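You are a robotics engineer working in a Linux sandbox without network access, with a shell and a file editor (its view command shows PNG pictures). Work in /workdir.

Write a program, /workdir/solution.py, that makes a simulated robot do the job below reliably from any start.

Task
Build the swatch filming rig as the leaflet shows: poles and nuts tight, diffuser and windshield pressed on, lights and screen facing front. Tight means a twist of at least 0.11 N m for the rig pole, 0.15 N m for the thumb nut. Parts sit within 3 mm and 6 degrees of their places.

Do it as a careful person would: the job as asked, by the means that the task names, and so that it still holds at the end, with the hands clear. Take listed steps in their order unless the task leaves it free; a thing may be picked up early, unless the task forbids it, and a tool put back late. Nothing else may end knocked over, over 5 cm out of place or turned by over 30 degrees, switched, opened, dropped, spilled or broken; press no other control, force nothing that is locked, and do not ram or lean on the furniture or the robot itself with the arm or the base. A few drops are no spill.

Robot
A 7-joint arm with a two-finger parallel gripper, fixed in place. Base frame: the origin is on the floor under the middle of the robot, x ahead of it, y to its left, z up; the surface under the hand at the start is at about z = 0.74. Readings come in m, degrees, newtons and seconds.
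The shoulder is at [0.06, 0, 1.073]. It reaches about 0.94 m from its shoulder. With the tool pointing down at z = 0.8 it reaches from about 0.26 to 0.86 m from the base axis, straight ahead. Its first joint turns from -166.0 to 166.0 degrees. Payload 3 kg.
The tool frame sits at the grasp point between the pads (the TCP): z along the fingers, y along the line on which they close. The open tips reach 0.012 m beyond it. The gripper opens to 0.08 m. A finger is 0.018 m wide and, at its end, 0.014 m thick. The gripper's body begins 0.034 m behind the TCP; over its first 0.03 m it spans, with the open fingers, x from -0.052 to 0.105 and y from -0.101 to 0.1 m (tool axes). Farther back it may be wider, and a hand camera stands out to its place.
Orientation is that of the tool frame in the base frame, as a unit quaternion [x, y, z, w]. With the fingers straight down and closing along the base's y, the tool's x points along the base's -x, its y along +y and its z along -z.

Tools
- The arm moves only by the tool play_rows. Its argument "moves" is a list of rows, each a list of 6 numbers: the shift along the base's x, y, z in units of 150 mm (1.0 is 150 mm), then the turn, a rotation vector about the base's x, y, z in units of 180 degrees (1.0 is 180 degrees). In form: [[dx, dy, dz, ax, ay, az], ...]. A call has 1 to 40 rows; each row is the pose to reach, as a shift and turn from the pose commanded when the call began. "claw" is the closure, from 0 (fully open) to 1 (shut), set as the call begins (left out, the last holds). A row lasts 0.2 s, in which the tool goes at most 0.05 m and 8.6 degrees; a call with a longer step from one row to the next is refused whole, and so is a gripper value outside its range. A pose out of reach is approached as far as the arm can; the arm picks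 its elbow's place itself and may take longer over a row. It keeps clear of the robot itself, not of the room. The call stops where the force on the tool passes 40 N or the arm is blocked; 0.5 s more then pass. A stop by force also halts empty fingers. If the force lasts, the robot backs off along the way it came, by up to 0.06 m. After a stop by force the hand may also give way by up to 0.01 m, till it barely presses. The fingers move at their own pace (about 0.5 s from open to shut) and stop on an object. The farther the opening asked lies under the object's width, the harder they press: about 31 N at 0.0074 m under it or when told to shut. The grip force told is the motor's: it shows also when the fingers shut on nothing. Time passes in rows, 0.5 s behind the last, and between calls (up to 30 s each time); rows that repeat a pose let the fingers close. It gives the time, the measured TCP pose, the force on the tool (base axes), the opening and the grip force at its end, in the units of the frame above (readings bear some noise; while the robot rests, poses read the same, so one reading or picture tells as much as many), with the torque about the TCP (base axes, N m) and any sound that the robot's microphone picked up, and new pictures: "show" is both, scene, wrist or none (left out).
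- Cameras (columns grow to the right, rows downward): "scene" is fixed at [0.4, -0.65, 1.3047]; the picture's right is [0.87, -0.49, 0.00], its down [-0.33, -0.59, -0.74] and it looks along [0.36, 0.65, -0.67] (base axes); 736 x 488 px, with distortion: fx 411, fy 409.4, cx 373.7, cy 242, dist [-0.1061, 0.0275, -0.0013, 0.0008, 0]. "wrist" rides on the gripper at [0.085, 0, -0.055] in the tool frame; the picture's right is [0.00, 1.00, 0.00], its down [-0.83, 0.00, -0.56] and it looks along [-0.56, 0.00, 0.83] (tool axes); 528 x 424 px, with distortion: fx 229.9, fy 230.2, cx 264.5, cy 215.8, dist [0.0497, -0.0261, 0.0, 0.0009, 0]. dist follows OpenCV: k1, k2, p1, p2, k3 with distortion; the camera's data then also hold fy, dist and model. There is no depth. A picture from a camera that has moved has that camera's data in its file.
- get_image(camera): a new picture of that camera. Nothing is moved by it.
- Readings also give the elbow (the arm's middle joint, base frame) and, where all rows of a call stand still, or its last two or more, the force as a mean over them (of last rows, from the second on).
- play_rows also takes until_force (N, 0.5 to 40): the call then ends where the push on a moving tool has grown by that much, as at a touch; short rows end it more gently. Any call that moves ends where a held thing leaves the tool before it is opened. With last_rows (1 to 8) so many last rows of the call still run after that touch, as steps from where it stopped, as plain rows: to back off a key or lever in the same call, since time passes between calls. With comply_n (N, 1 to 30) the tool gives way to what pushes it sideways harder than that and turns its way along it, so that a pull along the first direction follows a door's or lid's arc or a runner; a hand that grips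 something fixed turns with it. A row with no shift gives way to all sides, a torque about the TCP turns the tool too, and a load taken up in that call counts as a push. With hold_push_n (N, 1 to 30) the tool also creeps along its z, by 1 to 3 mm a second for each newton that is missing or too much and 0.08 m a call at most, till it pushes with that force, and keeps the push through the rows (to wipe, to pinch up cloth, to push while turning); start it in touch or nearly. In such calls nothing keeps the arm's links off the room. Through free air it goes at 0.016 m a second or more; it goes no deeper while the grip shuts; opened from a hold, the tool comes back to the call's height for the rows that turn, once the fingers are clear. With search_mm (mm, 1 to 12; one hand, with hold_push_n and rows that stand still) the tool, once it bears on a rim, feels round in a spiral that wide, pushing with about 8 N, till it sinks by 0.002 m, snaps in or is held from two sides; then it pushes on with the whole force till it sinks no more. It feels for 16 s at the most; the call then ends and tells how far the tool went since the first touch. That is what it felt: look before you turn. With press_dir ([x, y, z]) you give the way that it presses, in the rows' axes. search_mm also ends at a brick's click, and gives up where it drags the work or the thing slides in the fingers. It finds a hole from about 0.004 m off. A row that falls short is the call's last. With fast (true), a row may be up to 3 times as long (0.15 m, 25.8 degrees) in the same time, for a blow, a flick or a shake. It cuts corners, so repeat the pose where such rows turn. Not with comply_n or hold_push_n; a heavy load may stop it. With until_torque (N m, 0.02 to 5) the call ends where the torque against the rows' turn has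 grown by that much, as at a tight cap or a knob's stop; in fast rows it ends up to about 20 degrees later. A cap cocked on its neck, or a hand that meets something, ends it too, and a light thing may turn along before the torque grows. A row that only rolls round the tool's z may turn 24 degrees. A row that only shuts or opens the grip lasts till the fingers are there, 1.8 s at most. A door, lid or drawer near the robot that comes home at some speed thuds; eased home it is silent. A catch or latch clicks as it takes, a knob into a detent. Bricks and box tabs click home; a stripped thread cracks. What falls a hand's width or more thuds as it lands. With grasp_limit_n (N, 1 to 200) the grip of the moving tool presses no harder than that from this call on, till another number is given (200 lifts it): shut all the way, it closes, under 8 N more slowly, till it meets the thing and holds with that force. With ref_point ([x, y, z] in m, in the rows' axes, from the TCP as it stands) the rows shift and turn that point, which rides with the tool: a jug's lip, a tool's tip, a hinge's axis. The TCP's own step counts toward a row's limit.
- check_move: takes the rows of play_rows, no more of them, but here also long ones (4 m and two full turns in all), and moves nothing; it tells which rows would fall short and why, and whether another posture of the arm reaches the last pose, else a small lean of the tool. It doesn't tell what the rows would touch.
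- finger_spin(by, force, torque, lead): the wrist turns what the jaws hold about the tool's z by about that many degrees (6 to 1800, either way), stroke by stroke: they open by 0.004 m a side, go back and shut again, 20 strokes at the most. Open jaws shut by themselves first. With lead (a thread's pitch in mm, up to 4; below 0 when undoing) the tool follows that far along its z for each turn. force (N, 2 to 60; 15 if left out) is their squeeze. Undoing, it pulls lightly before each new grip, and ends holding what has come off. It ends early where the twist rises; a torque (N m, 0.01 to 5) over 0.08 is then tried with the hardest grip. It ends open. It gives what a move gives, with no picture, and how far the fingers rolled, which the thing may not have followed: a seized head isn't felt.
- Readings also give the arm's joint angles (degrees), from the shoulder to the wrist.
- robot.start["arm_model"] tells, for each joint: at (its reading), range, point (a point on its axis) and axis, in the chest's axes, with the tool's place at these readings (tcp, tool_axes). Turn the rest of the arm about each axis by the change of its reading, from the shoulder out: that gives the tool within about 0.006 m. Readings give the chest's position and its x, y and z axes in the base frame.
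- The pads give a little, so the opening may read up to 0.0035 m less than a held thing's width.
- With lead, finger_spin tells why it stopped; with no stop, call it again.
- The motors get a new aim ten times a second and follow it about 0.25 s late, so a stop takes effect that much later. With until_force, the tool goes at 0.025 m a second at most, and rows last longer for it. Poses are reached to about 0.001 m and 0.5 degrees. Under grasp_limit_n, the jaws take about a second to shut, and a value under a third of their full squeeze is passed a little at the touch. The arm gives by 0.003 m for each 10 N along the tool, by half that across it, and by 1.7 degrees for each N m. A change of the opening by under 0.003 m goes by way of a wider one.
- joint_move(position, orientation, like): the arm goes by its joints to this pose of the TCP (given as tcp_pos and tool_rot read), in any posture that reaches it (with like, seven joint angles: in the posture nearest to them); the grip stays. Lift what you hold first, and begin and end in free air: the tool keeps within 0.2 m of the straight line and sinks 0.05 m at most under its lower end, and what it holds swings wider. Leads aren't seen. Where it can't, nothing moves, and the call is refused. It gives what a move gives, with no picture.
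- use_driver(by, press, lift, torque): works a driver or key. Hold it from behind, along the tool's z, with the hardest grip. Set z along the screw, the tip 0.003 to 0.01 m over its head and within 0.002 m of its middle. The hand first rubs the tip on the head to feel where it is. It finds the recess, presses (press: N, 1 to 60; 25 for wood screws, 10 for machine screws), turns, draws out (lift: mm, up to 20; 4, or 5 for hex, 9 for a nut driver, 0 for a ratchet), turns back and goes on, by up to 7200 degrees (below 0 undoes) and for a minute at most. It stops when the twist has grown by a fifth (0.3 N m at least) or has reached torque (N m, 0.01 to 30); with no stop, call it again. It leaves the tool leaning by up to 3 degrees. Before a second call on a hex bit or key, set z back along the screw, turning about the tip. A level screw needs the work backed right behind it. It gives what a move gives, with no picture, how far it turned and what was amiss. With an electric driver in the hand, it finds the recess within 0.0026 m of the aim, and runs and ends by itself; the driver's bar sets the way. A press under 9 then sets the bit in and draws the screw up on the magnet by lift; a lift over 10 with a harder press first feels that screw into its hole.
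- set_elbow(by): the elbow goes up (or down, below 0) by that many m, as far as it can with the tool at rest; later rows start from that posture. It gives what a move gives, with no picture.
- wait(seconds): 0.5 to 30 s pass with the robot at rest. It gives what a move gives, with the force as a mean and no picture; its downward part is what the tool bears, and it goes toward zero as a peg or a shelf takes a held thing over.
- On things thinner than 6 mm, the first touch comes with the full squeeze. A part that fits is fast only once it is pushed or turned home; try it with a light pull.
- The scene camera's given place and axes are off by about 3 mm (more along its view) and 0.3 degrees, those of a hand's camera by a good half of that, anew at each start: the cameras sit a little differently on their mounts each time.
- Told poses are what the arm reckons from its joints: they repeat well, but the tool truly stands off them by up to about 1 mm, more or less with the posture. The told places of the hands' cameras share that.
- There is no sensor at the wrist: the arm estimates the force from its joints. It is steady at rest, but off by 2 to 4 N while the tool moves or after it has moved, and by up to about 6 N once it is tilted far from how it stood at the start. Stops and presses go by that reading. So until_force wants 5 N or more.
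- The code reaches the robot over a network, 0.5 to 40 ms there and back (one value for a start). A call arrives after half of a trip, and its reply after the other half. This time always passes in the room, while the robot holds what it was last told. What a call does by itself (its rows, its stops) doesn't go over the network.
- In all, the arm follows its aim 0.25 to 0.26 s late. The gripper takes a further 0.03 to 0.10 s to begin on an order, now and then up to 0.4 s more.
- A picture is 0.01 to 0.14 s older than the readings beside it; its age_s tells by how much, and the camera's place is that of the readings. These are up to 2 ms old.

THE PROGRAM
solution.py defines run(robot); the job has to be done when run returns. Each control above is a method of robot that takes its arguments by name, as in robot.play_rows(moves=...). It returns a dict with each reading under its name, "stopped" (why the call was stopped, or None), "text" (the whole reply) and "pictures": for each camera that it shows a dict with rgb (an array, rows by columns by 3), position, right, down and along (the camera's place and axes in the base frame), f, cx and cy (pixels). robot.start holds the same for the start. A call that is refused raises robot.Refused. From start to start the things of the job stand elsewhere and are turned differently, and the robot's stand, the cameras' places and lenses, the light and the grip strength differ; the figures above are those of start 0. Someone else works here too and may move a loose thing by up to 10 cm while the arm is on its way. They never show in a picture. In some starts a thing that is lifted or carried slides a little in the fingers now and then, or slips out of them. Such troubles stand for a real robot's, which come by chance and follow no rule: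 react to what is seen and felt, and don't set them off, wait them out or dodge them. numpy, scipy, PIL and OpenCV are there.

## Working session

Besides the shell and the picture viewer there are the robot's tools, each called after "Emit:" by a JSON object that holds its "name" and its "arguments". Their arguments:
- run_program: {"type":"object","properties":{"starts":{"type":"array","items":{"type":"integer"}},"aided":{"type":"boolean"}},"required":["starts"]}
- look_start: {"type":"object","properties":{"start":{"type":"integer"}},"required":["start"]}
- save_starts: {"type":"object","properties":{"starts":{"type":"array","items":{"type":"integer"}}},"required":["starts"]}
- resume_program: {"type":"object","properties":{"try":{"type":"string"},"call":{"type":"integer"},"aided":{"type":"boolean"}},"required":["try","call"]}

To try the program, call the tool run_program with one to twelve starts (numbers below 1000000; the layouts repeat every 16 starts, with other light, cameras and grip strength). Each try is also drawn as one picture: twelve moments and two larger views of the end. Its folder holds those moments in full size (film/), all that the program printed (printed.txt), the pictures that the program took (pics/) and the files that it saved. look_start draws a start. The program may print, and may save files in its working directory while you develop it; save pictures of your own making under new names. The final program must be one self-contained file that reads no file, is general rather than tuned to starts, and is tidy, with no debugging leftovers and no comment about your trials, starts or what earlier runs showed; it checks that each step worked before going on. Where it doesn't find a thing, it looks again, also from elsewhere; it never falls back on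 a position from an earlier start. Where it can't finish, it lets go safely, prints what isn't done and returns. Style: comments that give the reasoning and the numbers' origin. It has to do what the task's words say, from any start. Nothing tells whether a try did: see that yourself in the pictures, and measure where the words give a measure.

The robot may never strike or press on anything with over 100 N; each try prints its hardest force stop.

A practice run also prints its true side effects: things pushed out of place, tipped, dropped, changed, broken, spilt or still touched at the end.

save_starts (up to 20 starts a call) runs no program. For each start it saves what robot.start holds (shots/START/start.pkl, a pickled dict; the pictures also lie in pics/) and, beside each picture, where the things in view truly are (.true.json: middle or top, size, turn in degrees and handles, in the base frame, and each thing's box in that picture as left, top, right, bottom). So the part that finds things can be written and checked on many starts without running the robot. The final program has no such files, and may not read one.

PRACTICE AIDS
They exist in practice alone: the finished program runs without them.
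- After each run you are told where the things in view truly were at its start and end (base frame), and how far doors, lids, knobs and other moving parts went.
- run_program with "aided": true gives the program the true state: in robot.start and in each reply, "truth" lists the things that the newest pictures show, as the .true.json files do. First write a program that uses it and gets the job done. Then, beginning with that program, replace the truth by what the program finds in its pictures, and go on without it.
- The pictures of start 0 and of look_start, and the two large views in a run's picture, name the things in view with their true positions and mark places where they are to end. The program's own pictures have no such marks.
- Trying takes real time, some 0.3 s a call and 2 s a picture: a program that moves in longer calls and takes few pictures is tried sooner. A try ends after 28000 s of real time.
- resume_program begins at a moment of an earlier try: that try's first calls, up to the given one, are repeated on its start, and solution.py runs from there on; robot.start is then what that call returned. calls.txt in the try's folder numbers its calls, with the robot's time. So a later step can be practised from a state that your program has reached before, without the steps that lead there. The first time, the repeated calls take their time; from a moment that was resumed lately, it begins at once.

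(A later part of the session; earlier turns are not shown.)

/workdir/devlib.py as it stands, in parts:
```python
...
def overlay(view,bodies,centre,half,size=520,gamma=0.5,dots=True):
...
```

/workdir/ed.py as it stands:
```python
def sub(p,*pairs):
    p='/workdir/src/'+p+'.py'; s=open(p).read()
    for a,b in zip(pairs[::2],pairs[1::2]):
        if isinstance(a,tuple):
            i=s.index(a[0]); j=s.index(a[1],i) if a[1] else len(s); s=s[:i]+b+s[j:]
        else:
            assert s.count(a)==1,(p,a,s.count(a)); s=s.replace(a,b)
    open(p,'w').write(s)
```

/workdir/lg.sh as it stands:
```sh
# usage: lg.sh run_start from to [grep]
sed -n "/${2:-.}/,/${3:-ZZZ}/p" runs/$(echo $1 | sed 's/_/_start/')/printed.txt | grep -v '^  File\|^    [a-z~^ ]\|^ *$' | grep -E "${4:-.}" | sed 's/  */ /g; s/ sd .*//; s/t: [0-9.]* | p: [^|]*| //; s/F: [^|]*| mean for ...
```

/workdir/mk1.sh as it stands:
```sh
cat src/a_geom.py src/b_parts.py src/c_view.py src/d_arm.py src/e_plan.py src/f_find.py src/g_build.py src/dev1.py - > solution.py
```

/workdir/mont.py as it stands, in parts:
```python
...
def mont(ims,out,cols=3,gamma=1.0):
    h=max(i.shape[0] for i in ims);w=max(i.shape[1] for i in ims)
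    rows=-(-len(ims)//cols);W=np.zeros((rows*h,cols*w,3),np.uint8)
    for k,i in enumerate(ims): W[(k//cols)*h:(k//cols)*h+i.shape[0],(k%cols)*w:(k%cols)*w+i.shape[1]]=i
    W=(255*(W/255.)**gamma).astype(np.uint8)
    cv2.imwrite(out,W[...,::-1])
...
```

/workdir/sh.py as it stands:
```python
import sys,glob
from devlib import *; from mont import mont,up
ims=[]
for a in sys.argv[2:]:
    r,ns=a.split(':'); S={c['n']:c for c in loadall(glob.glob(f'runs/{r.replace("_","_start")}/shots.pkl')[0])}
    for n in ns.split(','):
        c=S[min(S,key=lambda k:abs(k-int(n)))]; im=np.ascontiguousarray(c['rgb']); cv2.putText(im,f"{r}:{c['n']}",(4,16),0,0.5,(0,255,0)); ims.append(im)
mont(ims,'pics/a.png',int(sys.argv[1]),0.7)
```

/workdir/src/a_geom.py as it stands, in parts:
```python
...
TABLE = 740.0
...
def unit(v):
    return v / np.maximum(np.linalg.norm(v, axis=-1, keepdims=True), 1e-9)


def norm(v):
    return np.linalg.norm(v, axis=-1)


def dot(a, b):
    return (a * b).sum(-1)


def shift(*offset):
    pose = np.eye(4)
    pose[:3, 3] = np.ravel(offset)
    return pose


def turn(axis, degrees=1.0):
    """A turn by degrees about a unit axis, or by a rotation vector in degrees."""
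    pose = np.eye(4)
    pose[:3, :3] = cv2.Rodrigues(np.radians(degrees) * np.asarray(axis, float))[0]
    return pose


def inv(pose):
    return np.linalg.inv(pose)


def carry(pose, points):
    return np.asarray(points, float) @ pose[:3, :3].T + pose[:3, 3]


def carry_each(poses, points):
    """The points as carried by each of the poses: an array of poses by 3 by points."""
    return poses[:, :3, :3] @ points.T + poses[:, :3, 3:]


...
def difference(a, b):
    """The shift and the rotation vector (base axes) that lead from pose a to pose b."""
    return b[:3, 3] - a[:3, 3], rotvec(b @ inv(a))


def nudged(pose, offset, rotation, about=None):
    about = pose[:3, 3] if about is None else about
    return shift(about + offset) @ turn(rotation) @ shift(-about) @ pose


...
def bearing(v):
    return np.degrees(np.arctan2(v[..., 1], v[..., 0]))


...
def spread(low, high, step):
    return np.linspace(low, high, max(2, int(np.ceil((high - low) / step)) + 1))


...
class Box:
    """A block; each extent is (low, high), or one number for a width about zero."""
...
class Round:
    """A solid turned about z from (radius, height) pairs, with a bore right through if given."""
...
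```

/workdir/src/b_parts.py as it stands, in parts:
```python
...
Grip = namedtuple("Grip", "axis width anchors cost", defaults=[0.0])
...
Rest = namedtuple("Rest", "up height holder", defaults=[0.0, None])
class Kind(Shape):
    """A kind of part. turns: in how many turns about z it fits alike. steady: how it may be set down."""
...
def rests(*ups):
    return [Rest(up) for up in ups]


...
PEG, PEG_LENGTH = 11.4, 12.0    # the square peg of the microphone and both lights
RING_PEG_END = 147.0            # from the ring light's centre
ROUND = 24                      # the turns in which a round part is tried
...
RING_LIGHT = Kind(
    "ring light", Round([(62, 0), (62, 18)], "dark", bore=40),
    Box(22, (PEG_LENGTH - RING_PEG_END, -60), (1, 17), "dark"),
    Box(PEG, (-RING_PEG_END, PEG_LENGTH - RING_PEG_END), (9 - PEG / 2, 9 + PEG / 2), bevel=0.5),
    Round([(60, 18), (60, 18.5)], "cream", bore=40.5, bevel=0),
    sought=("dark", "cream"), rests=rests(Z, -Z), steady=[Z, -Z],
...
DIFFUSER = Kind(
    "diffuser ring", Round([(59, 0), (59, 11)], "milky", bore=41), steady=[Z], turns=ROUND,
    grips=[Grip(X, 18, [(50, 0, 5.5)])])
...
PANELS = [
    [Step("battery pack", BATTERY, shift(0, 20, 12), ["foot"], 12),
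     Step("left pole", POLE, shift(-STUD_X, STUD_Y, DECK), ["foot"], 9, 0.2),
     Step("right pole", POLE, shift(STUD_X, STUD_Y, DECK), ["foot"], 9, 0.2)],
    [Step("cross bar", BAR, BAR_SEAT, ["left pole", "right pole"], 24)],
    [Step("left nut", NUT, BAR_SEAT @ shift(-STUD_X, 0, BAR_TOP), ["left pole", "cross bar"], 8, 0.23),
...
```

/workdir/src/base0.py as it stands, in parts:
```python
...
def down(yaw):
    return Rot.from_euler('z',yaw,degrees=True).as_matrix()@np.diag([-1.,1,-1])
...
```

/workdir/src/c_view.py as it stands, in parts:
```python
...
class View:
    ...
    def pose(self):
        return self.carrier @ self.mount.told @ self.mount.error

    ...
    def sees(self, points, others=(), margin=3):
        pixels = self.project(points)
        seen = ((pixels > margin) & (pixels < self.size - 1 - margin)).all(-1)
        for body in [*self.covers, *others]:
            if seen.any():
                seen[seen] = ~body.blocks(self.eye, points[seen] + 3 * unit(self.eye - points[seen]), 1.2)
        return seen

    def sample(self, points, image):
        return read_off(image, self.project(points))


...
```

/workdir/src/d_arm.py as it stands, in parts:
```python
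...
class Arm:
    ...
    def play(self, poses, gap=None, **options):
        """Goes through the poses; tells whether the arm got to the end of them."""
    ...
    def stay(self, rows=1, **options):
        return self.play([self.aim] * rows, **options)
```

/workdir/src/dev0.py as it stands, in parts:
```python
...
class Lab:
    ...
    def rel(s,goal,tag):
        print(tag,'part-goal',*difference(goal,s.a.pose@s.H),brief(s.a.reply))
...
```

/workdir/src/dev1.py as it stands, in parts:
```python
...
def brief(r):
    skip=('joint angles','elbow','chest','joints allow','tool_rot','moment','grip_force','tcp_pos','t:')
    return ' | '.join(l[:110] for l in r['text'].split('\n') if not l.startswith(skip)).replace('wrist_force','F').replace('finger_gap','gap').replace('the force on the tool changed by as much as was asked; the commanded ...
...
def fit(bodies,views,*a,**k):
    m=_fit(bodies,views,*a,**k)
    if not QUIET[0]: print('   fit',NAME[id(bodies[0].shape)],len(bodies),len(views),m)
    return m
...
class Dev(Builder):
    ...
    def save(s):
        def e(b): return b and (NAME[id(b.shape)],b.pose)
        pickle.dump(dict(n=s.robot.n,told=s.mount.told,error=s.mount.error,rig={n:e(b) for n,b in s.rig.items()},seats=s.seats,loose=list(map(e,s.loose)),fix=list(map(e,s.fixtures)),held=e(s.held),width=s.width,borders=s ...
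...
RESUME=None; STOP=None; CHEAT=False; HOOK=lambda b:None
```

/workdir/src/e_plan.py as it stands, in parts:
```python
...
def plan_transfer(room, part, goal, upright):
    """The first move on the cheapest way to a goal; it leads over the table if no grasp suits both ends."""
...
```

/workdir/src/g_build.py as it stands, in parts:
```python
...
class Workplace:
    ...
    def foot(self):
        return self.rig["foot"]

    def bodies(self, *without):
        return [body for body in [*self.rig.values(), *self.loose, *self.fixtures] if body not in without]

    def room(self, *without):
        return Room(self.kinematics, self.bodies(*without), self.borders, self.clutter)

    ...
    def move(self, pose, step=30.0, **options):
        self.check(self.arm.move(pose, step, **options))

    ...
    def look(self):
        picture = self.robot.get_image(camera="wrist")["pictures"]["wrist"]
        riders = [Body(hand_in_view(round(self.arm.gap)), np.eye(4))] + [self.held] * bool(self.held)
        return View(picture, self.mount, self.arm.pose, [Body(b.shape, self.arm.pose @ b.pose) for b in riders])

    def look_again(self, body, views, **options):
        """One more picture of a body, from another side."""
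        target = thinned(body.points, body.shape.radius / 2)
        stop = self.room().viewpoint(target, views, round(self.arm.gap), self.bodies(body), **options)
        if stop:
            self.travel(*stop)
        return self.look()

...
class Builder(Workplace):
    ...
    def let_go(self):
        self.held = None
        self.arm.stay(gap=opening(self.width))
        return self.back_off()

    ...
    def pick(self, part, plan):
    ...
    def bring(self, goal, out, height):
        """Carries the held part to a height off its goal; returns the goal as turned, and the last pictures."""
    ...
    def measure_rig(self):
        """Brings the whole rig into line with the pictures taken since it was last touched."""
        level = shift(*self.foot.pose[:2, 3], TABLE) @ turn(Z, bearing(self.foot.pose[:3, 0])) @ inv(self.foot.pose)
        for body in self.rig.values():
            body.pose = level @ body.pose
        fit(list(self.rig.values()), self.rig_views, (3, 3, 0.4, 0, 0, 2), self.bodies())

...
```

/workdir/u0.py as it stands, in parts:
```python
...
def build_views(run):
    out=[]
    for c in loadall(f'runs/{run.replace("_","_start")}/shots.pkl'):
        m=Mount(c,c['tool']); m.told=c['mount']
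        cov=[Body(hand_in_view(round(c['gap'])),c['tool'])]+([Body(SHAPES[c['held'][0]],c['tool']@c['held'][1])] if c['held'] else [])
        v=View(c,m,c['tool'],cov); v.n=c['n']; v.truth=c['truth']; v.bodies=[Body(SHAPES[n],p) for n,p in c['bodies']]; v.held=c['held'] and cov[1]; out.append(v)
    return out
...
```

View /workdir/pics/a.png

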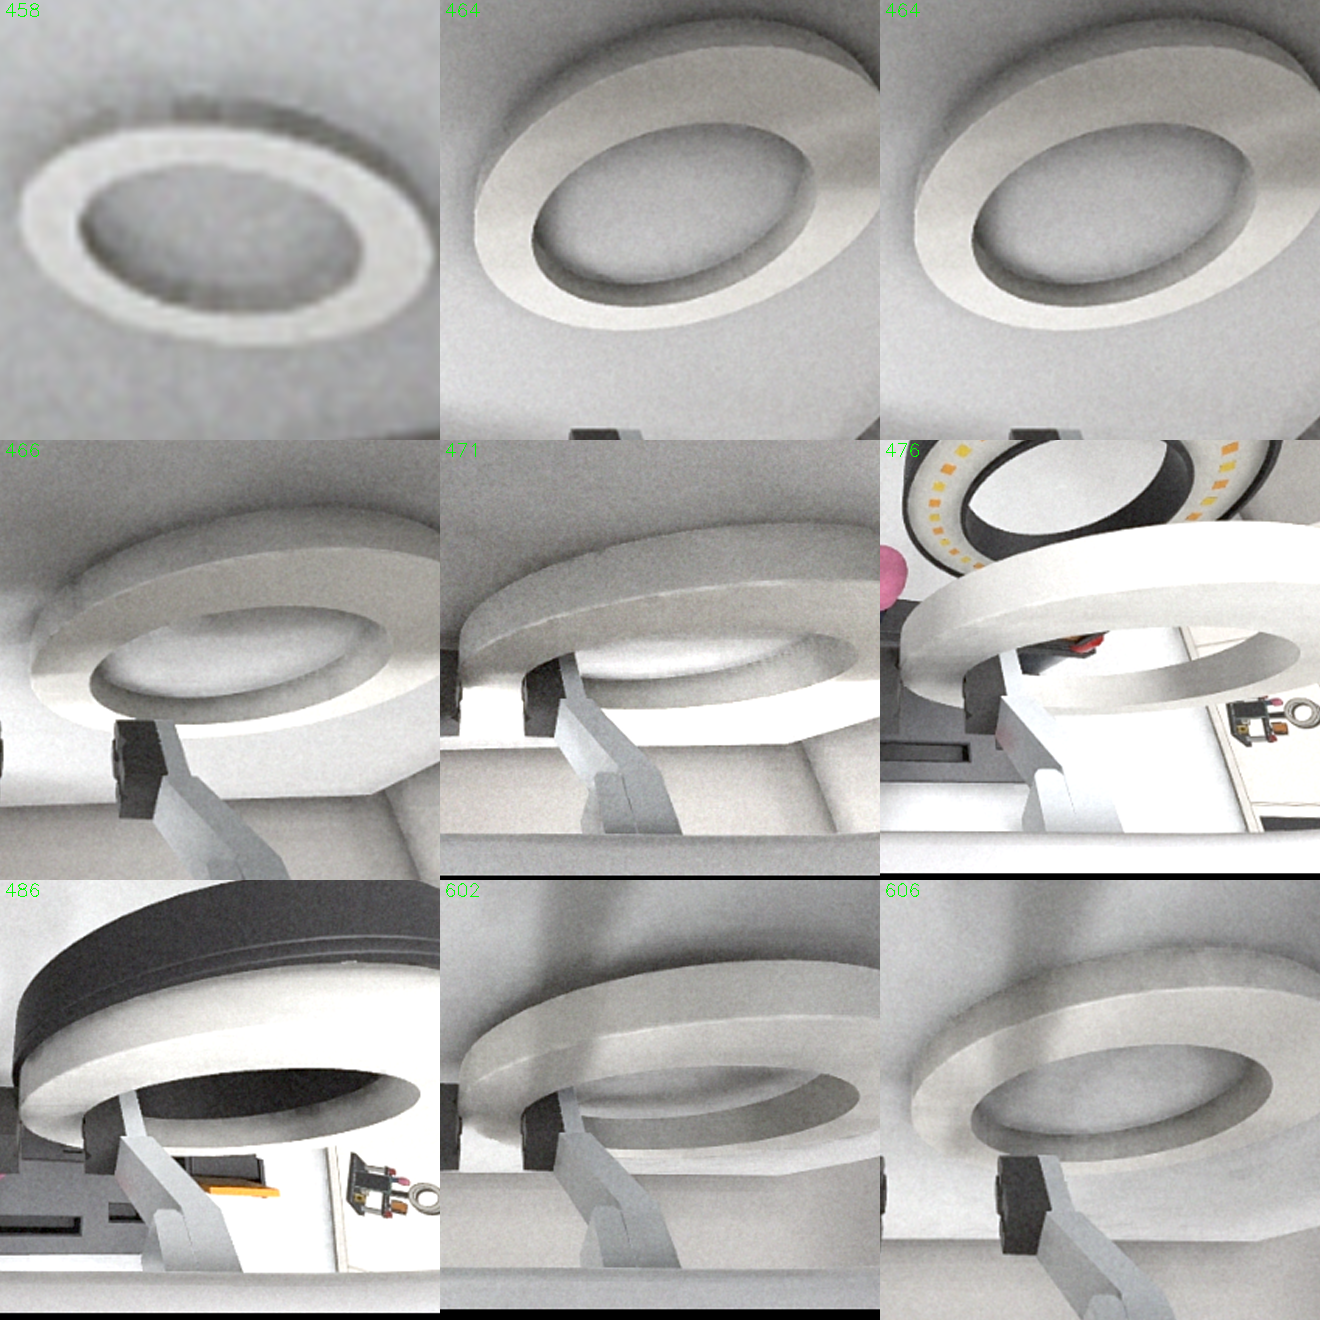

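```bash
cd /workdir && python3 - <<'E'
from u0 import *
ims=[]
for r,ns in (('020_34',(427,429,431)),('020_31',(431,433,435))):
  V=build_views(r)
  for n in ns:
    v=min(V,key=lambda v:abs(v.n-n)); b=[b for b in v.bodies if b.shape is RING_LIGHT][0]
    im=overlay(v,[],carry(b.pose,(0,0,12)),70,520,0.6); cv2.putText(im,str(v.n),(4,16),0,.6,(0,255,0)); ims.append(im)
mont(ims,'pics/a.png',3,1)
E
```

```text
(no output)
```

View /workdir/pics/a.png

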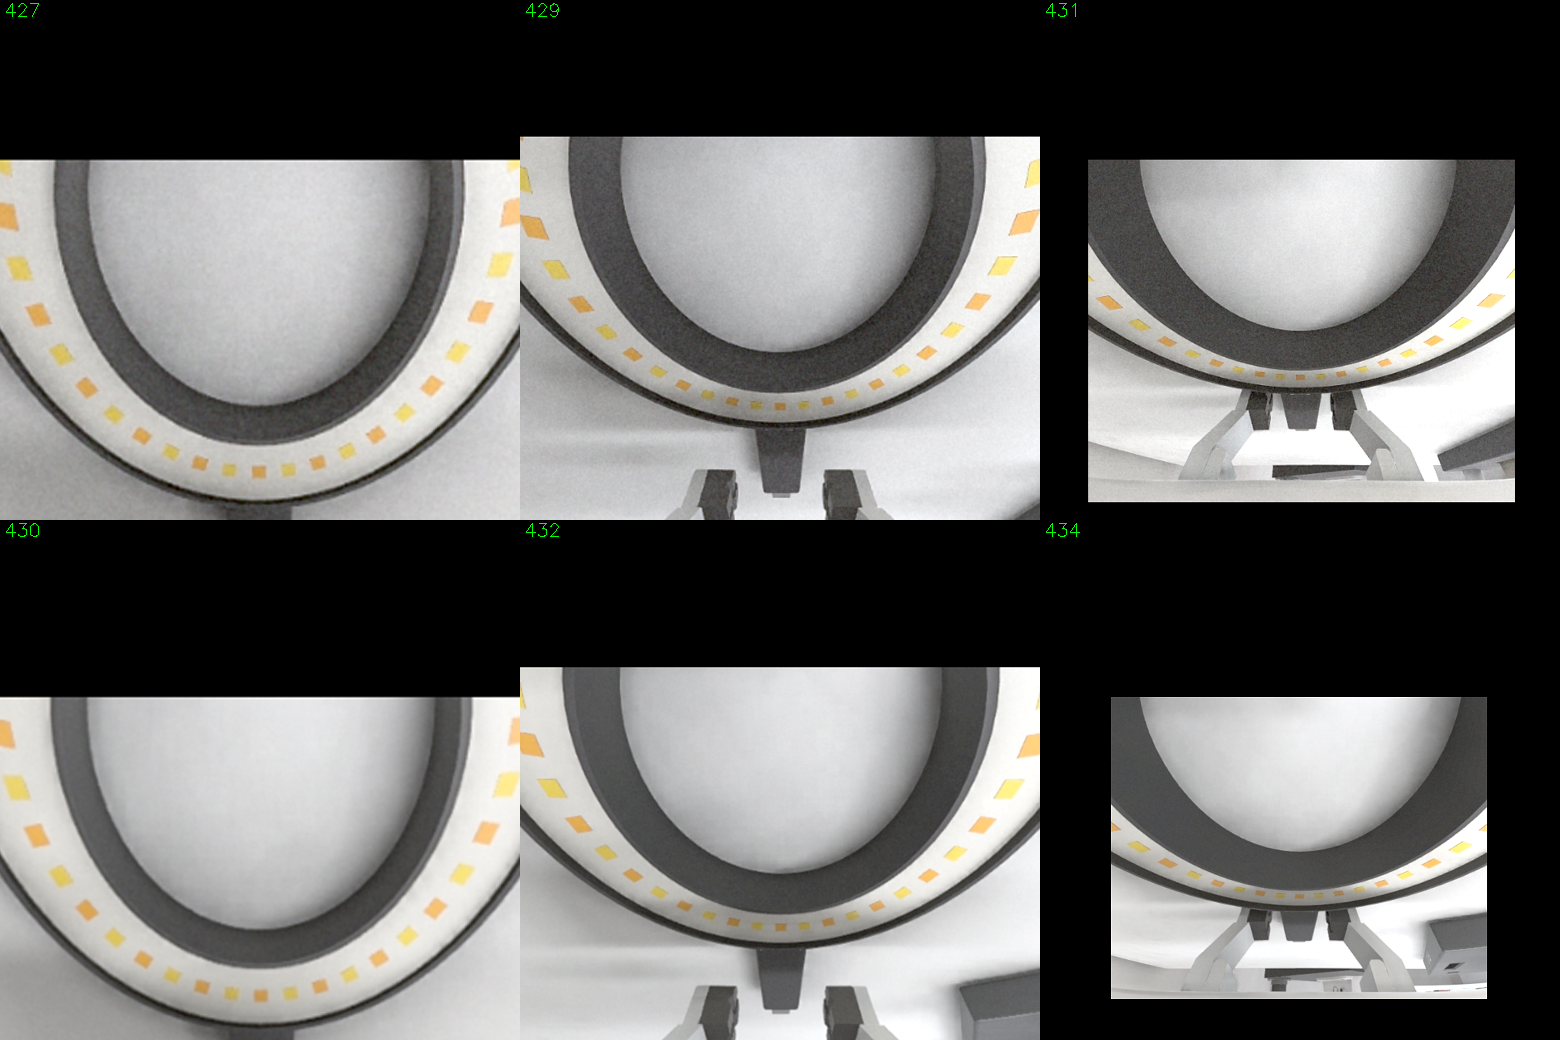

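```bash
cd /workdir && cat > w1.py <<'E'
from u0 import *
from scipy.optimize import least_squares
for r,lo,hi in (('020_34',421,432),('020_31',425,435)):
  V=[v for v in build_views(r) if lo<v.n<hi]
  b=[b for b in V[-1].bodies if b.shape is RING_LIGHT][0]
  th=np.radians(np.arange(0,360,3)); out=np.c_[np.cos(th),np.sin(th),0*th]
  def rays(r0,z0,sign,cond,w=3.0):
    R=[]
    for v in V:
      eye=carry(inv(b.pose),v.eye); off=np.arange(-w,w,0.05)
      P=out[:,None]*(r0+off)[:,None]+z0*Z
      ok=v.sees(carry(b.pose,P[:,60%len(off)]))&cond(dot(out,unit(eye-P[:,len(off)//2])))
      g=ndimage.gaussian_filter1d(v.sample(carry(b.pose,P),v.rgb).mean(2),4,1,order=1)*sign
      k=g.argmax(1); ok&=(g.max(1)>0.004)&(k>3)&(k<len(off)-4)
      R+=[(eye,p) for p in P[np.arange(len(th)),k][ok]]
    E,P=np.array(R).transpose(1,0,2)
    def res(x):
      Q=E+(P-E)*((x[3]-E[:,2])/(P-E)[:,2])[:,None]; return norm(Q[:,:2]-x[:2])-x[2]
    s=least_squares(res,[0,0,r0,z0],loss='cauchy',f_scale=0.2); return s.x+[0,0,0,b.pose[2,3]-TABLE],len(E),np.median(abs(s.fun)).round(2)
  print(r,[v.n for v in V])
  print('cream in',*rays(41.5,17,1,lambda c:c<9))
  print('cream out far',*rays(59.5,16.5,-1,lambda c:c<-0.1))
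  print('cream out near',*rays(59.5,19,-1,lambda c:c>0.15))
  print('outer top far',*rays(62,19,1,lambda c:c<-0.1))
  print('outer bottom near',*rays(62,0,1,lambda c:c>0.1))
  print('bore bottom far',*rays(40,0,-1,lambda c:c<-0.1))
E
python3 w1.py
```

```text
020_34 [424, 427, 429, 431]
cream in [-0.47 -0.17 40.37 18.63] 318 0.13
cream out far [-0.37 -0.23 60.32 16.6 ] 262 0.11
cream out near [ 88.82  -4.87   0.   131.8 ] 19 0.0
outer top far [-0.34 -0.15 61.93 19.36] 236 0.15
outer bottom near [ 88.81  -4.87   0.   131.8 ] 21 0.0
bore bottom far [-0.48 -0.2  38.12  0.46] 299 0.12
020_31 [427, 430, 432, 434]
cream in [ 0.01 -0.04 40.2  19.16] 279 0.11
cream out far [-0.02 -0.04 60.55 16.55] 206 0.12
cream out near [ 88.74 -17.99   0.   133.15] 20 0.0
outer top far [ 0.06  0.01 61.8  19.67] 183 0.08
outer bottom near [ 88.74 -17.99   0.   133.15] 22 0.0
bore bottom far [-0.01 -0.01 37.88  1.3 ] 282 0.09
```

```bash
cd /workdir && python3 - <<'E'
from ed import sub
sub('a_geom','''    """A rigid thing made of solids. Marks are further edges and decals further paint, without bulk."""

    def __init__(self, *solids, marks=(), decals=(), sought=(), step=4.0):
        self.solids = solids
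''','''    """A rigid thing made of solids. Marks are further edges and decals further paint, without bulk.

    creases: whether the edges between two faces in view show. sought: the paints it is found by.
    """

    def __init__(self, *solids, marks=(), decals=(), creases=True, sought=(), step=4.0):
        self.solids, self.creases = solids, creases
''','keep = outer | (np.minimum(facing_a, facing_b) > 0.2)','keep = outer | (self.creases & (np.minimum(facing_a, facing_b) > 0.2))')
sub('b_parts',('RING_LIGHT = Kind(','DIFFUSER = Kind('),'''# The ring light's face lies at the bottom of a groove, which takes the diffuser with 1 mm of play.
RING_LIGHT = Kind(
    "ring light", Round([(62, 0), (62, RING_FACE + GROOVE)], "dark", bore=60.7, bevel=0),
    Round([(40.2, 0), (40.2, RING_FACE + GROOVE)], "dark", bore=38, bevel=0),
    Round([(60.3, RING_FACE), (60.3, RING_FACE + 0.5)], "cream", bore=40.6, bevel=0),
    Round([(61, 0), (61, RING_FACE)], "dark", bore=40),
    Box(22, (PEG_LENGTH - RING_PEG_END, -60), (0, RING_FACE), "dark"),
    Box(PEG, (-RING_PEG_END, PEG_LENGTH - RING_PEG_END), (8 - PEG / 2, 8 + PEG / 2), bevel=0.5),
    creases=False, sought=("dark", "cream"), rests=rests(Z, -Z), steady=[Z, -Z],
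    grips=[Grip(X, 22, [(0, -78, 8), (0, -90, 8)]), Grip(X, 24, [(-50, 0, 9), (50, 0, 9)], 1.0)])
''','''RING_PEG_END = 147.0            # from the ring light's centre
''','''RING_PEG_END = 147.0            # from the ring light's centre
RING_FACE, GROOVE = 16.0, 3.0
''','shift(0, 9, RING_PEG_END)','shift(0, RING_FACE / 2, RING_PEG_END)','RING_SEAT @ shift(0, 0, 18.5), ["ring light"], 4)','RING_SEAT @ shift(0, 0, RING_FACE), ["ring light"], GROOVE)')
sub('dev1',"    def recover(s): s.save(); print('RECOVER',s.robot.n); super().recover()","""    troubles=0
    def recover(s):
        s.save(); print('RECOVER',s.robot.n); s.troubles+=1
        if s.troubles>PATIENCE: raise KeyboardInterrupt
        super().recover()""","RESUME=None;","PATIENCE=2; RESUME=None;")
E
sh mk1.sh <<'E'
def HOOK(b):
    arm=b.arm
    ring,dif=[[p for p in b.loose if p.shape is k][0] for k in (RING_LIGHT,DIFFUSER)]
    views=[b.look()]
    for _ in range(3): views.append(b.look_again(ring,views,elevations=(55,70)))
    fit([ring],views[1:],(3,3,.4,0,0,3),b.bodies())
    plan=plan_transfer(b.room(dif),dif,ring.pose@shift(0,0,16),False)
    b.pick(dif,plan)
    goal,_=b.bring(ring.pose@shift(0,0,16),Z,8)
    side=1.3*(b.foot.pose[1,3]>100)
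    for h in np.r_[6,5,4.5,np.arange(4,-4,-0.3)]:
        P=shift(side,0,h)@goal@inv(b.held.pose)
        arm.play([P]*4)
        print('h %.1f'%h,*difference(goal,arm.pose@b.held.pose),brief(arm.reply))
    b.look(); print([t for t in b.robot.truth if t['name'] in('ring light','diffuser ring')])
    b.let_go()
    raise KeyboardInterrupt
E
```

```text
(no output)
```

Emit:
{"name": "run_program", "arguments": {"starts": [13,41], "aided": true}}

```text
start 13: the program ran to its end; ended at 205 s after 121 calls; force stops 0; side effects: none; picture: runs/021_start13/film.png
truly, at the start (base frame, m): rig foot middle [0.543, -0.21, 0.756], turned 156.0 degrees; cross bar middle [0.717, -0.23, 0.748], turned -90.0 degrees; ring light middle [0.665, 0.015, 0.749], turned -90.0 degrees; microphone middle [0.373, -0.268, 0.774], turned -168.0 degrees; fill light middle [0.646, -0.437, 0.781], turned -85.0 degrees; colour filter middle [0.716, -0.39, 0.769], turned -91.0 degrees; shutter remote middle [0.766, -0.269, 0.765], turned -12.0 degrees; battery pack middle [0.555, -0.556, 0.757], turned 43.0 degrees; phone middle [0.728, -0.494, 0.819], turned -75.0 degrees; rig pole middle [0.604, 0.103, 0.789], turned -76.0 degrees; rig pole middle [0.531, 0.174, 0.789], turned -120.0 degrees; thumb nut middle [0.478, -0.385, 0.747], turned -67.0 degrees; thumb nut middle [0.573, -0.38, 0.747], turned -99.0 degrees; diffuser ring middle [0.396, 0.034, 0.745], turned 13.0 degrees; foam windshield middle [0.558, -0.488, 0.757], turned -118.0 degrees
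truly, at the end (base frame, m): rig foot middle [0.543, -0.21, 0.756], turned 156.0 degrees; cross bar middle [0.717, -0.23, 0.748], turned -90.0 degrees; ring light middle [0.666, 0.015, 0.749], turned -90.0 degrees; microphone middle [0.373, -0.268, 0.774], turned -168.0 degrees; fill light middle [0.646, -0.437, 0.781], turned -85.0 degrees; colour filter middle [0.716, -0.39, 0.769], turned -91.0 degrees; shutter remote middle [0.766, -0.269, 0.765], turned -12.0 degrees; battery pack middle [0.555, -0.556, 0.757], turned 43.0 degrees; phone middle [0.728, -0.494, 0.819], turned -75.0 degrees; rig pole middle [0.604, 0.103, 0.789], turned -77.0 degrees; rig pole middle [0.531, 0.174, 0.789], turned -120.0 degrees; thumb nut middle [0.478, -0.385, 0.747], turned -67.0 degrees; thumb nut middle [0.573, -0.38, 0.747], turned -99.0 degrees; diffuser ring middle [0.709, 0.015, 0.762], turned -138.0 degrees; foam windshield middle [0.558, -0.488, 0.757], turned -118.0 degrees; leaflet middle [0.902, -0.143, 0.873], turned -92.0 degrees

start 41: the program ran to its end; ended at 186 s after 113 calls; force stops 2, the hardest at 44 N; side effects: none; picture: runs/021_start41/film.png
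truly, at the start (base frame, m): rig foot middle [0.576, 0.375, 0.756], turned -48.0 degrees; cross bar middle [0.665, 0.47, 0.748], turned -42.0 degrees; ring light middle [0.468, 0.573, 0.749], turned -40.0 degrees; microphone middle [0.413, 0.268, 0.774], turned 116.0 degrees; fill light middle [0.751, 0.236, 0.781], turned -38.0 degrees; colour filter middle [0.785, 0.334, 0.769], turned -21.0 degrees; shutter remote middle [0.772, 0.042, 0.765], turned -163.0 degrees; battery pack middle [0.497, 0.189, 0.757], turned -75.0 degrees; phone middle [0.934, 0.269, 0.819], turned -54.0 degrees; rig pole middle [0.262, 0.5, 0.789], turned -78.0 degrees; rig pole middle [0.329, 0.438, 0.789], turned -75.0 degrees; thumb nut middle [0.558, 0.156, 0.747], turned -51.0 degrees; thumb nut middle [0.7, 0.193, 0.747], turned -65.0 degrees; diffuser ring middle [0.328, 0.639, 0.745], turned 45.0 degrees; foam windshield middle [0.822, 0.178, 0.757], turned -87.0 degrees
truly, at the end (base frame, m): rig foot middle [0.576, 0.375, 0.756], turned -48.0 degrees; cross bar middle [0.665, 0.47, 0.748], turned -42.0 degrees; ring light middle [0.472, 0.574, 0.749], turned -40.0 degrees; microphone middle [0.413, 0.268, 0.774], turned 116.0 degrees; fill light middle [0.751, 0.236, 0.781], turned -38.0 degrees; colour filter middle [0.785, 0.334, 0.769], turned -21.0 degrees; shutter remote middle [0.772, 0.042, 0.765], turned -163.0 degrees; battery pack middle [0.497, 0.189, 0.757], turned -75.0 degrees; phone middle [0.934, 0.269, 0.819], turned -54.0 degrees; rig pole middle [0.262, 0.5, 0.789], turned -78.0 degrees; rig pole middle [0.329, 0.438, 0.789], turned -75.0 degrees; thumb nut middle [0.558, 0.156, 0.747], turned -51.0 degrees; thumb nut middle [0.7, 0.193, 0.747],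 turned -65.0 degrees; diffuser ring middle [0.499, 0.607, 0.762], turned 123.0 degrees; foam windshield middle [0.822, 0.178, 0.757], turned -87.0 degrees; leaflet middle [0.803, 0.56, 0.873], turned -45.0 degrees
```

```bash
cd /workdir; for s in 13 41; do sh lg.sh 021_$s "" "" "FIND ring|FIND diff|^h |pick|name|Error|Trouble" 200 | sed 's/| gap: [0-9.]*//'; done
```

```text
 FIND ring light 24 0.75 (([667., 15., 749.]), -90, array([0., 0., 1.]), 1)
 FIND diffuser ring 24 0.63 (([396., 34., 746.]), 0, array([ 0., -0., 1.]), 1)
 pick diffuser ring 65 cost 0.4 tilt 0 gap 30 [50. 0. 14.] [ 5. 21. 0. 155. 0. 4. 95.] None False
h 6.0 [0.1 0.18 6.32] [-0.05 -0.08 -0.25] mF: [-1.05, 2.5, -0.29] 
h 5.0 [0.3 0.28 5.22] [-0.05 -0.08 -0.25] mF: [-0.99, 2.25, -0.33] 
h 4.5 [0.2 0.08 4.22] [-0.05 -0.08 -0.25] mF: [-0.87, 1.99, -0.64] 
h 4.0 [0.3 0.08 4.22] [-0.05 -0.08 -0.25] mF: [-0.96, 2.03, -0.77] 
h 3.7 [0.3 0.08 4.22] [-0.05 -0.08 -0.25] mF: [-0.95, 2.09, -0.76] 
h 3.4 [0.3 0.08 3.32] [-0.05 -0.08 -0.25] mF: [-0.8, 2.15, -0.93] 
h 3.1 [0.3 0.08 3.22] [-0.05 -0.08 -0.25] mF: [-0.82, 2.34, -1.1] 
h 2.8 [0.3 0.08 3.22] [-0.05 -0.08 -0.25] mF: [-0.92, 2.43, -1.11] 
h 2.5 [0.3 0.08 3.22] [-0.05 -0.08 -0.25] mF: [-0.78, 2.41, -1.06] 
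h 2.2 [ 0.3 -0.02 2.02] [-0.05 -0.08 -0.25] mF: [-0.5, 2.68, -0.96] 
h 1.9 [ 0.3 -0.02 2.02] [-0.05 -0.08 -0.25] mF: [-0.4, 2.45, -0.98] 
h 1.6 [ 0.3 -0.02 2.02] [-0.05 -0.08 -0.25] mF: [-0.48, 2.34, -0.83] 
h 1.3 [0.43 0.07 1.67] [-0.11 -0.18 -0.25] mF: [-0.67, 2.69, 0.67] 
h 1.0 [0.33 0.07 1.67] [-0.11 -0.18 -0.25] mF: [-0.63, 2.8, 0.95] 
h 0.7 [0.33 0.07 1.67] [-0.11 -0.18 -0.25] mF: [-0.59, 2.79, 0.99] 
h 0.4 [0.2 0.28 0.52] [-0.05 -0.08 -0.25] mF: [-0.65, 2.44, 0.65]  | heard: snap
h 0.1 [0.3 0.28 0.52] [-0.05 -0.08 -0.25] mF: [-0.58, 2.26, 0.39] 
h -0.2 [0.3 0.28 0.52] [-0.05 -0.08 -0.25] mF: [-0.56, 2.22, 0.39] 
h -0.5 [0.3 0.28 0.52] [-0.05 -0.08 -0.25] mF: [-0.67, 2.01, 2.56] 
h -0.8 [0.3 0.28 0.52] [-0.05 -0.08 -0.25] mF: [-0.54, 1.89, 2.7] 
h -1.1 [0.3 0.28 0.52] [-0.05 -0.08 -0.25] mF: [-0.48, 1.84, 2.67] 
h -1.4 [0.4 0.28 0.42] [-0.05 -0.08 -0.25] mF: [-1.57, 1.67, 4.94] 
h -1.7 [0.4 0.28 0.42] [-0.05 -0.08 -0.25] mF: [-1.59, 1.7, 4.97] 
h -2.0 [0.4 0.18 0.42] [-0.05 -0.08 -0.25] mF: [-1.6, 1.63, 4.9] 
h -2.3 [0.4 0.18 0.42] [-0.05 -0.08 -0.25] mF: [-1.57, 1.62, 4.92] 
h -2.6 [ 1.03 -0.03 0.37] [-0.11 -0.18 -0.25] mF: [-1.88, 1.62, 6.79] 
h -2.9 [ 1.13 -0.03 0.37] [-0.11 -0.18 -0.25] mF: [-1.03, 0.5, 6.11] 
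h -3.2 [ 1.25 -0.05 0.42] [-0.17 -0.28 -0.25] mF: [-0.91, 1.02, 5.59] 
h -3.5 [ 1.17 -0.02 0.51] [-0.07 -0.33 -0.25] mF: [-1.34, 0.22, 8.03] 
h -3.8 [1.17 0.08 0.51] [-0.07 -0.33 -0.25] mF: [-1.95, 0.2, 7.98] 
[{'name': 'ring light', 'centre': [0.666, 0.015, 0.749], 'size': [0.124, 0.209, 0.019], 'yaw': -90.0, 'tilt': 0, 'foot_top_z': [0.74, 0.759]}, {'name': 'diffuser ring', 'centre': [0.709, 0.015, 0.762]
 FIND ring light 20 0.65 (([469., 574., 750.]), -40, array([0., 0., 1.]), 1)
 FIND diffuser ring 20 0.63 (([328., 640., 745.]), 0, array([ 0., -0., 1.]), 1)
 pick diffuser ring 57 cost 0.4 tilt 0 gap 30 [-43. -25. 14.] [ 70. 46. -0. 100. 0. 34. -50.] None False
h 6.0 [1.12 0.24 6.45] [ 0.23 0.04 -0.25] mF: [-0.98, -0.56, 3.72] 
h 5.0 [1.22 0.34 5.95] [ 0.23 0.04 -0.25] mF: [-1.07, -0.79, 4.14] 
h 4.5 [1.12 0.44 5.55] [ 0.23 0.04 -0.25] mF: [-1.07, -0.75, 4.42] 
h 4.0 [1.12 0.44 5.55] [ 0.23 0.04 -0.25] mF: [-0.99, -0.62, 4.3] 
h 3.7 [0.82 0.44 4.55] [ 0.23 0.04 -0.25] mF: [-0.82, -0.72, 3.64]  | heard: snap
h 3.4 [ 2.02 -0.06 3.65] [ 0.23 0.04 -0.25] mF: [0.03, -0.55, 2.15] 
h 3.1 [2.05 0.05 3.53] [ 0.25 -0.07 -0.25] mF: [-0.11, -0.65, 1.93] 
h 2.8 [2.05 0.05 3.53] [ 0.25 -0.07 -0.25] mF: [0.01, -0.78, 2.14] 
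h 2.5 [2.05 0.15 3.43] [ 0.25 -0.07 -0.25] mF: [0.05, -0.73, 3.53] 
h 2.2 [2.05 0.15 3.43] [ 0.25 -0.07 -0.25] mF: [0.43, 0.23, 4.09] 
h 1.9 [2.05 0.15 3.43] [ 0.25 -0.07 -0.25] mF: [0.47, 0.15, 4.2] 
h 1.6 [2.05 0.15 3.43] [ 0.25 -0.07 -0.25] mF: [0.29, 0.25, 4.25] 
h 1.3 [2.05 0.15 3.43] [ 0.25 -0.07 -0.25] mF: [-0.58, -1.09, 6.34] 
h 1.0 [2.06 0.12 3.23] [ 0.13 -0.09 -0.25] mF: [-0.56, -1.09, 6.36] 
h 0.7 [2.06 0.12 3.23] [ 0.13 -0.09 -0.25] mF: [-0.57, -1.15, 6.53] 
h 0.4 [2.16 0.22 3.23] [ 0.13 -0.09 -0.25] mF: [-1.25, -2.07, 8.45] 
h 0.1 [2.16 0.22 3.23] [ 0.13 -0.09 -0.25] mF: [-1.24, -2.11, 8.74] 
h -0.2 [2.16 0.22 3.23] [ 0.13 -0.09 -0.25] mF: [-1.24, -1.98, 8.59] 
h -0.5 [2.16 0.22 3.23] [ 0.13 -0.09 -0.25] mF: [-1.3, -1.91, 8.47] 
h -0.8 [2.26 0.32 3.23] [ 0.13 -0.09 -0.25] mF: [-2.25, -2.8, 10.04] 
h -1.1 [1.92 0.24 3.17] [-0.02 0.11 0.22] mF: [-2.06, -4.07, 15.62] 
h -1.4 [2. 0.56 2.64] [-0.09 -0.13 0.45] mF: [-0.28, -4.3, 23.35] 
h -1.7 [2.51 0.66 2.4 ] [ 0.17 -0.32 -0. ] mF: [0.37, -5.5, 28.07] 
h -2.0 [2.6 0.79 2.5 ] [ 0.4 -0.28 -0.25] mF: [0.42, -6.01, 36.13] 
h -2.3 [2.84 1.25 2.15] [-0. 0. -0.13] F: [-0.9, -3.6, 5.1]  | stops so far: 1, the hardest at 41 N | row 2: the force on the tool passed its limit at 41 N (the readings are from after th
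h -2.6 [2.89 1.23 2.22] [ 0.15 -0.21 -0.25] mF: [1.33, -1.06, 10.7]  | stops so far: 1, the hardest at 41 N
h -2.9 [2.59 1.12 2.22] [ 0.15 -0.21 0.11] mF: [0.56, -2.58, 19.61]  | stops so far: 1, the hardest at 41 N
h -3.2 [2.49 1.14 2.31] [ 0.38 -0.17 0.22] mF: [0.12, -3.13, 27.91]  | stops so far: 1, the hardest at 41 N
h -3.5 [2.46 1.14 2.33] [ 0.36 -0.05 0.22] mF: [1.15, -2.62, 36.31]  | stops so far: 1, the hardest at 41 N
h -3.8 [2.96 1.94 2.13] [ 0.25 -0.07 0.11] F: [-0.8, -2.8, 6.1]  | stops so far: 2, the hardest at 44 N | row 2: the force on the tool passed its limit at 44 N (the readings are from afte
[{'name': 'ring light', 'centre': [0.472, 0.574, 0.749], 'size': [0.124, 0.209, 0.019], 'yaw': -40.0, 'tilt': 0, 'foot_top_z': [0.74, 0.759]}, {'name': 'diffuser ring', 'centre': [0.499, 0.606, 0.762]
```

```bash
cd /workdir && for s in 13 41; do sh lg.sh 021_$s "^mount" "^h 6" "." 160; done; python3 sh.py 3 021_41:69,73,76
```

```text
mount [-0.58 -0.11 1.41] [-0.16 0.02 0.01] 2069 57 20:47:08
 fit RING_LIGHT 1 3 [-0.73 -0.32 0.28 -0. -0. -0.06]
 pick diffuser ring 65 cost 0.4 tilt 0 gap 30 [50. 0. 14.] [ 5. 21. 0. 155. 0. 4. 95.] None False
 confirm 68 *diffu=60
 fit DIFFUSER 1 1 [-0.06 -0.28 0.36 -0. -0. -0. ]
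 confirm 72 *diffu=66
 fit DIFFUSER 1 2 [ 0.15 -0.04 0.22 -0. -0. 0. ]
 confirm 74 *diffu=65
 fit DIFFUSER 1 3 [ 0.06 0.09 0.13 -0. -0. 0. ]
 confirm 76 *diffu=51
 fit DIFFUSER 1 4 [-0.02 0.08 0.05 -0. -0. 0. ]
 look 79 held true-est [0.48 0.6 0.36] tilt 0 est 0 gap 16.4
 look 83 held true-est [-0.37 0.91 0.43] tilt 0 est 0 gap 16.4
 look 85 held true-est [0.08 0.93 0.03] tilt 0 est 0 gap 16.4
 slid diffuser ring [ 0.12 -0.1 0.08] [ 0.21 -0.05 0.11]
h 6.0 [0.1 0.18 6.32] [-0.05 -0.08 -0.25] mF: [-1.05, 2.5, -0.29] | gap: 0.0164
mount [-0.92 -1.41 -2.38] [-0.24 0.06 0.08] 3374 49 20:47:08
 fit RING_LIGHT 1 3 [-0.57 -1. 0.28 0. -0. -0.52]
 pick diffuser ring 57 cost 0.4 tilt 0 gap 30 [-43. -25. 14.] [ 70. 46. -0. 100. 0. 34. -50.] None False
 confirm 60 *diffu=56
 fit DIFFUSER 1 1 [-0.4 -1.63 0.34 0. -0. -0. ]
 confirm 63 pole=48 *diffu=54
 fit DIFFUSER 1 2 [ 0.55 0.11 0.3 -0. -0. -0. ]
 confirm 65 *diffu=59
 fit DIFFUSER 1 3 [ 0.04 0.14 0.2 -0. -0. 0. ]
 confirm 67 *diffu=57
 fit DIFFUSER 1 4 [ 0.04 0.04 0.08 -0. -0. -0. ]
 look 70 held true-est [0.32 0.71 0.31] tilt 0 est 0 gap 17.3
 look 75 held true-est [1.44 2.62 8.5 ] tilt 6 est 0 gap 17.3
 look 77 held true-est [0.66 1.63 6.01] tilt 3 est 0 gap 17.0
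 slid diffuser ring [ 0.11 -0.12 0.37] [ 0.5 0.45 -0.39]
h 6.0 [1.12 0.24 6.45] [ 0.23 0.04 -0.25] mF: [-0.98, -0.56, 3.72] | gap: 0.017
```

View /workdir/pics/a.png

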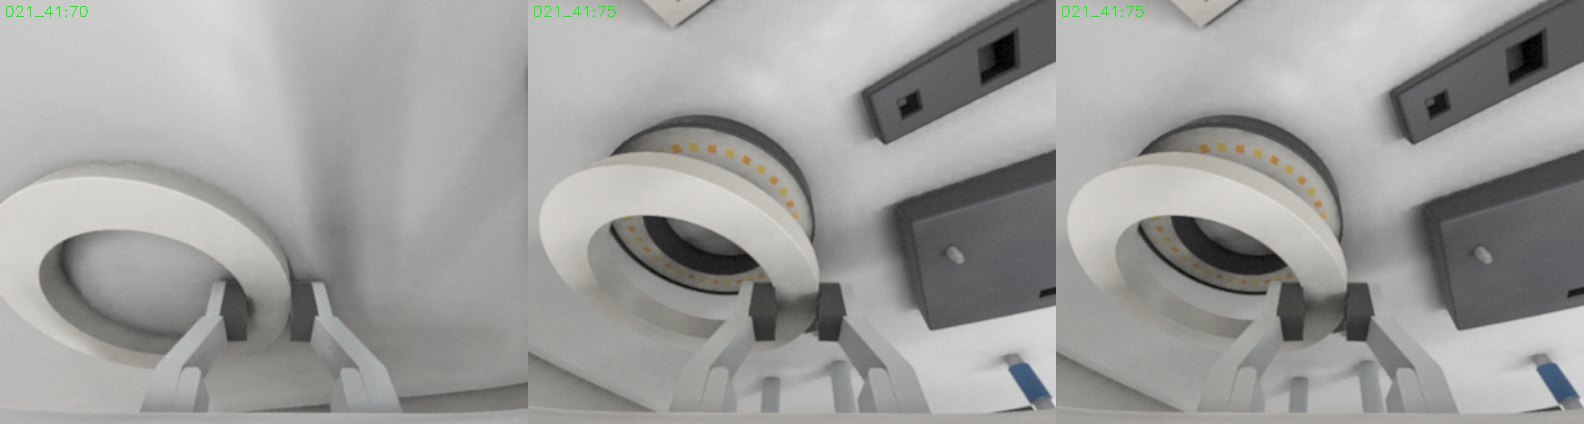

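```bash
cd /workdir && python3 - <<'E'
from ed import sub
sub('b_parts','''    """A kind of part. turns: in how many turns about z it fits alike. steady: how it may be set down."""

    def __init__(self, name, *solids, rests=(Rest(Z),), steady=(), grips=(), rough=(), turns=1, **more):
        super().__init__(*solids, **more)
        self.name, self.rests, self.steady, self.grips, self.rough = name, rests, steady, grips, rough
''','''    """A kind of part.

    steady: how it may be set down. rough: turns that the shutting fingers may give it, with the width
    that they then span. turns: in how many turns about z it fits alike. sunk: fingers keep above this z.
    """

    def __init__(self, name, *solids, rests=(Rest(Z),), steady=(), grips=(), rough=(), turns=1, sunk=-99, **more):
        super().__init__(*solids, **more)
        self.name, self.rests, self.steady, self.grips, self.rough, self.sunk = name, rests, steady, grips, rough, sunk
''','''steady=[Z], turns=ROUND,
    grips=[Grip(X, 18, [(50, 0, 5.5)])])''','''steady=[Z], turns=ROUND, sunk=GROOVE,
    grips=[Grip(X, 18, [(50, 0, 6.3), (50, 0, 7.3)])])''')
sub('e_plan','''.min(1) > 1.9]
''','''.min(1) > 1.9]
        poses = poses[carry_each(poses, hand.corners[:16])[:, 2].min(1) > kind.sunk]
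''')
E
cat > x_dif.py <<'E'
def setup(b):
    arm=b.arm
    ring=b.rig['ring light']; ring.pose=ring.pose@shift(0,0,1); b.seats['ring light']=b.seats['ring light']@shift(0,0,1)
    dif=[p for p in b.loose if p.shape is DIFFUSER][0]; step=PANELS[6][0]
    views=[b.look()]
    for _ in range(2): views.append(b.look_again(ring,views))
    b.rig_views=views
    plan=plan_transfer(b.room(dif),dif,b.foot.pose@step.seat,False)
    b.pick(dif,plan)
    out=-b.foot.pose[:3,1]
    goal,views=b.bring(b.foot.pose@step.seat,out,13); rel=inv(ring.pose)@goal; rel[:3,3]=0,0,16
    b.rig_views+=views; b.measure_rig()
    fit([ring],b.rig_views,(.5,.3,.5,1.5,2,1.5),b.bodies(),ring.pose[:3,:3],carry(ring.pose,(0,-135,8)))
    goal=ring.pose@shift(0,0,16)@turn(Z,bearing(rel[:3,0]))
    right,up,out=ring.pose[:3,:3].T
    def path(*ds,aside=0*X,meet=2):
        return [nudged(shift(aside+(meet-min(d,0))*out)@goal,0,-np.degrees(max(d,0)/141)*right,carry(ring.pose,(0,-141,0)))@inv(b.held.pose) for d in ds]
    R=ring.pose[:3,:3]
    def tell(tag):
        F=np.array(arm.reply.get('mean force',arm.reply['wrist_force']))@R; sn=arm.snaps
        b.robot.get_image(camera='wrist'); T={t['name']:t for t in b.robot.truth}
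        print('X',tag,b.robot.n,'F',F.round(1),'snaps',sn,*[(carry(inv(ring.pose),1000*np.array(T[n]['centre'])).round(1),T[n]['tilt']) for n in('ring light','diffuser ring') if n in T],b.held and carry(inv(ring.pose)@arm.pose@b.held.pose,5.5*Z).round(1))
    return arm,ring,goal,path,tell
E
cat x_dif.py - <<'E' | sh mk1.sh
RESUME='/workdir/runs/020_start34/state457.pkl'
def HOOK(b):
    arm,ring,goal,path,tell=setup(b)
    b.move(*path(-5),3); arm.stay(3); tell(-5); last=-5
    for d in (0,4,8,12,16,20,24,28,32):
        arm.play(path(*spread(last,d,0.8),d,d,d)); last=d; tell(d)
        if arm.snaps: break
    arm.play(path(*spread(0,last,1.5)[::-1],0,0,0,meet=0)); tell('back')
    b.let_go(); tell('free'); b.robot.wait(seconds=10); tell('later')
    raise KeyboardInterrupt
E
```

```text
(no output)
```

Emit:
{"name": "resume_program", "arguments": {"try": "020_start34", "call": 457, "aided": true}}

```text
start 34: the program ran to its end; ended at 1157 s after 65 calls; force stops 0; side effects: rig diffuser is still touched; picture: runs/022_start34/film.png
truly, at the start (base frame, m): rig foot middle [0.503, 0.347, 0.756], turned 49.0 degrees; cross bar middle [0.65, 0.531, 0.748], turned 113.0 degrees; ring light middle [0.456, 0.649, 0.749], turned -48.0 degrees; microphone middle [0.367, 0.424, 0.774], turned 117.0 degrees; fill light middle [0.695, 0.301, 0.781], turned -46.0 degrees; colour filter middle [0.8, 0.399, 0.769], turned -16.0 degrees; shutter remote middle [0.672, 0.09, 0.765], turned -7.0 degrees; battery pack middle [0.816, 0.096, 0.757], turned -94.0 degrees; phone middle [0.898, 0.339, 0.819], turned -77.0 degrees; rig pole middle [0.332, 0.473, 0.789], turned -6.0 degrees; rig pole middle [0.242, 0.617, 0.789], turned -24.0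 degrees; thumb nut middle [0.577, 0.25, 0.747], turned -70.0 degrees; thumb nut middle [0.524, 0.215, 0.747], turned -33.0 degrees; diffuser ring middle [0.381, 0.805, 0.745], turned -110.0 degrees; foam windshield middle [0.643, 0.211, 0.757], turned -18.0 degrees; parts block middle [0.677, 0.322, 0.749], turned -46.0 degrees
truly, at the end (base frame, m): rig foot middle [0.502, 0.348, 0.756], turned 49.0 degrees; cross bar middle [0.479, 0.368, 0.847], turned -130.0 degrees; ring light middle [0.466, 0.378, 0.949], turned 50.0 degrees; microphone middle [0.44, 0.323, 0.877], turned -131.0 degrees; fill light middle [0.519, 0.413, 0.878], turned 50.0 degrees; colour filter middle [0.526, 0.406, 0.901], turned 49.0 degrees; shutter remote middle [0.672, 0.09, 0.765], turned -7.0 degrees; battery pack middle [0.486, 0.361, 0.769], turned -131.0 degrees; phone middle [0.898, 0.339, 0.819], turned -77.0 degrees; rig pole middle [0.541, 0.44, 0.814], turned 73.0 degrees; rig pole middle [0.417, 0.296, 0.814], turned -121.0 degrees; thumb nut middle [0.541, 0.44, 0.863], turned 103.0 degrees; thumb nut middle [0.417, 0.296, 0.863], turned -9.0 degrees; diffuser ring middle [0.512, 0.354, 1.035], turned 163.0 degrees; foam windshield middle [0.44, 0.323, 0.905], turned -44.0 degrees; parts block middle [0.677, 0.322, 0.749], turned -46.0 degrees
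```

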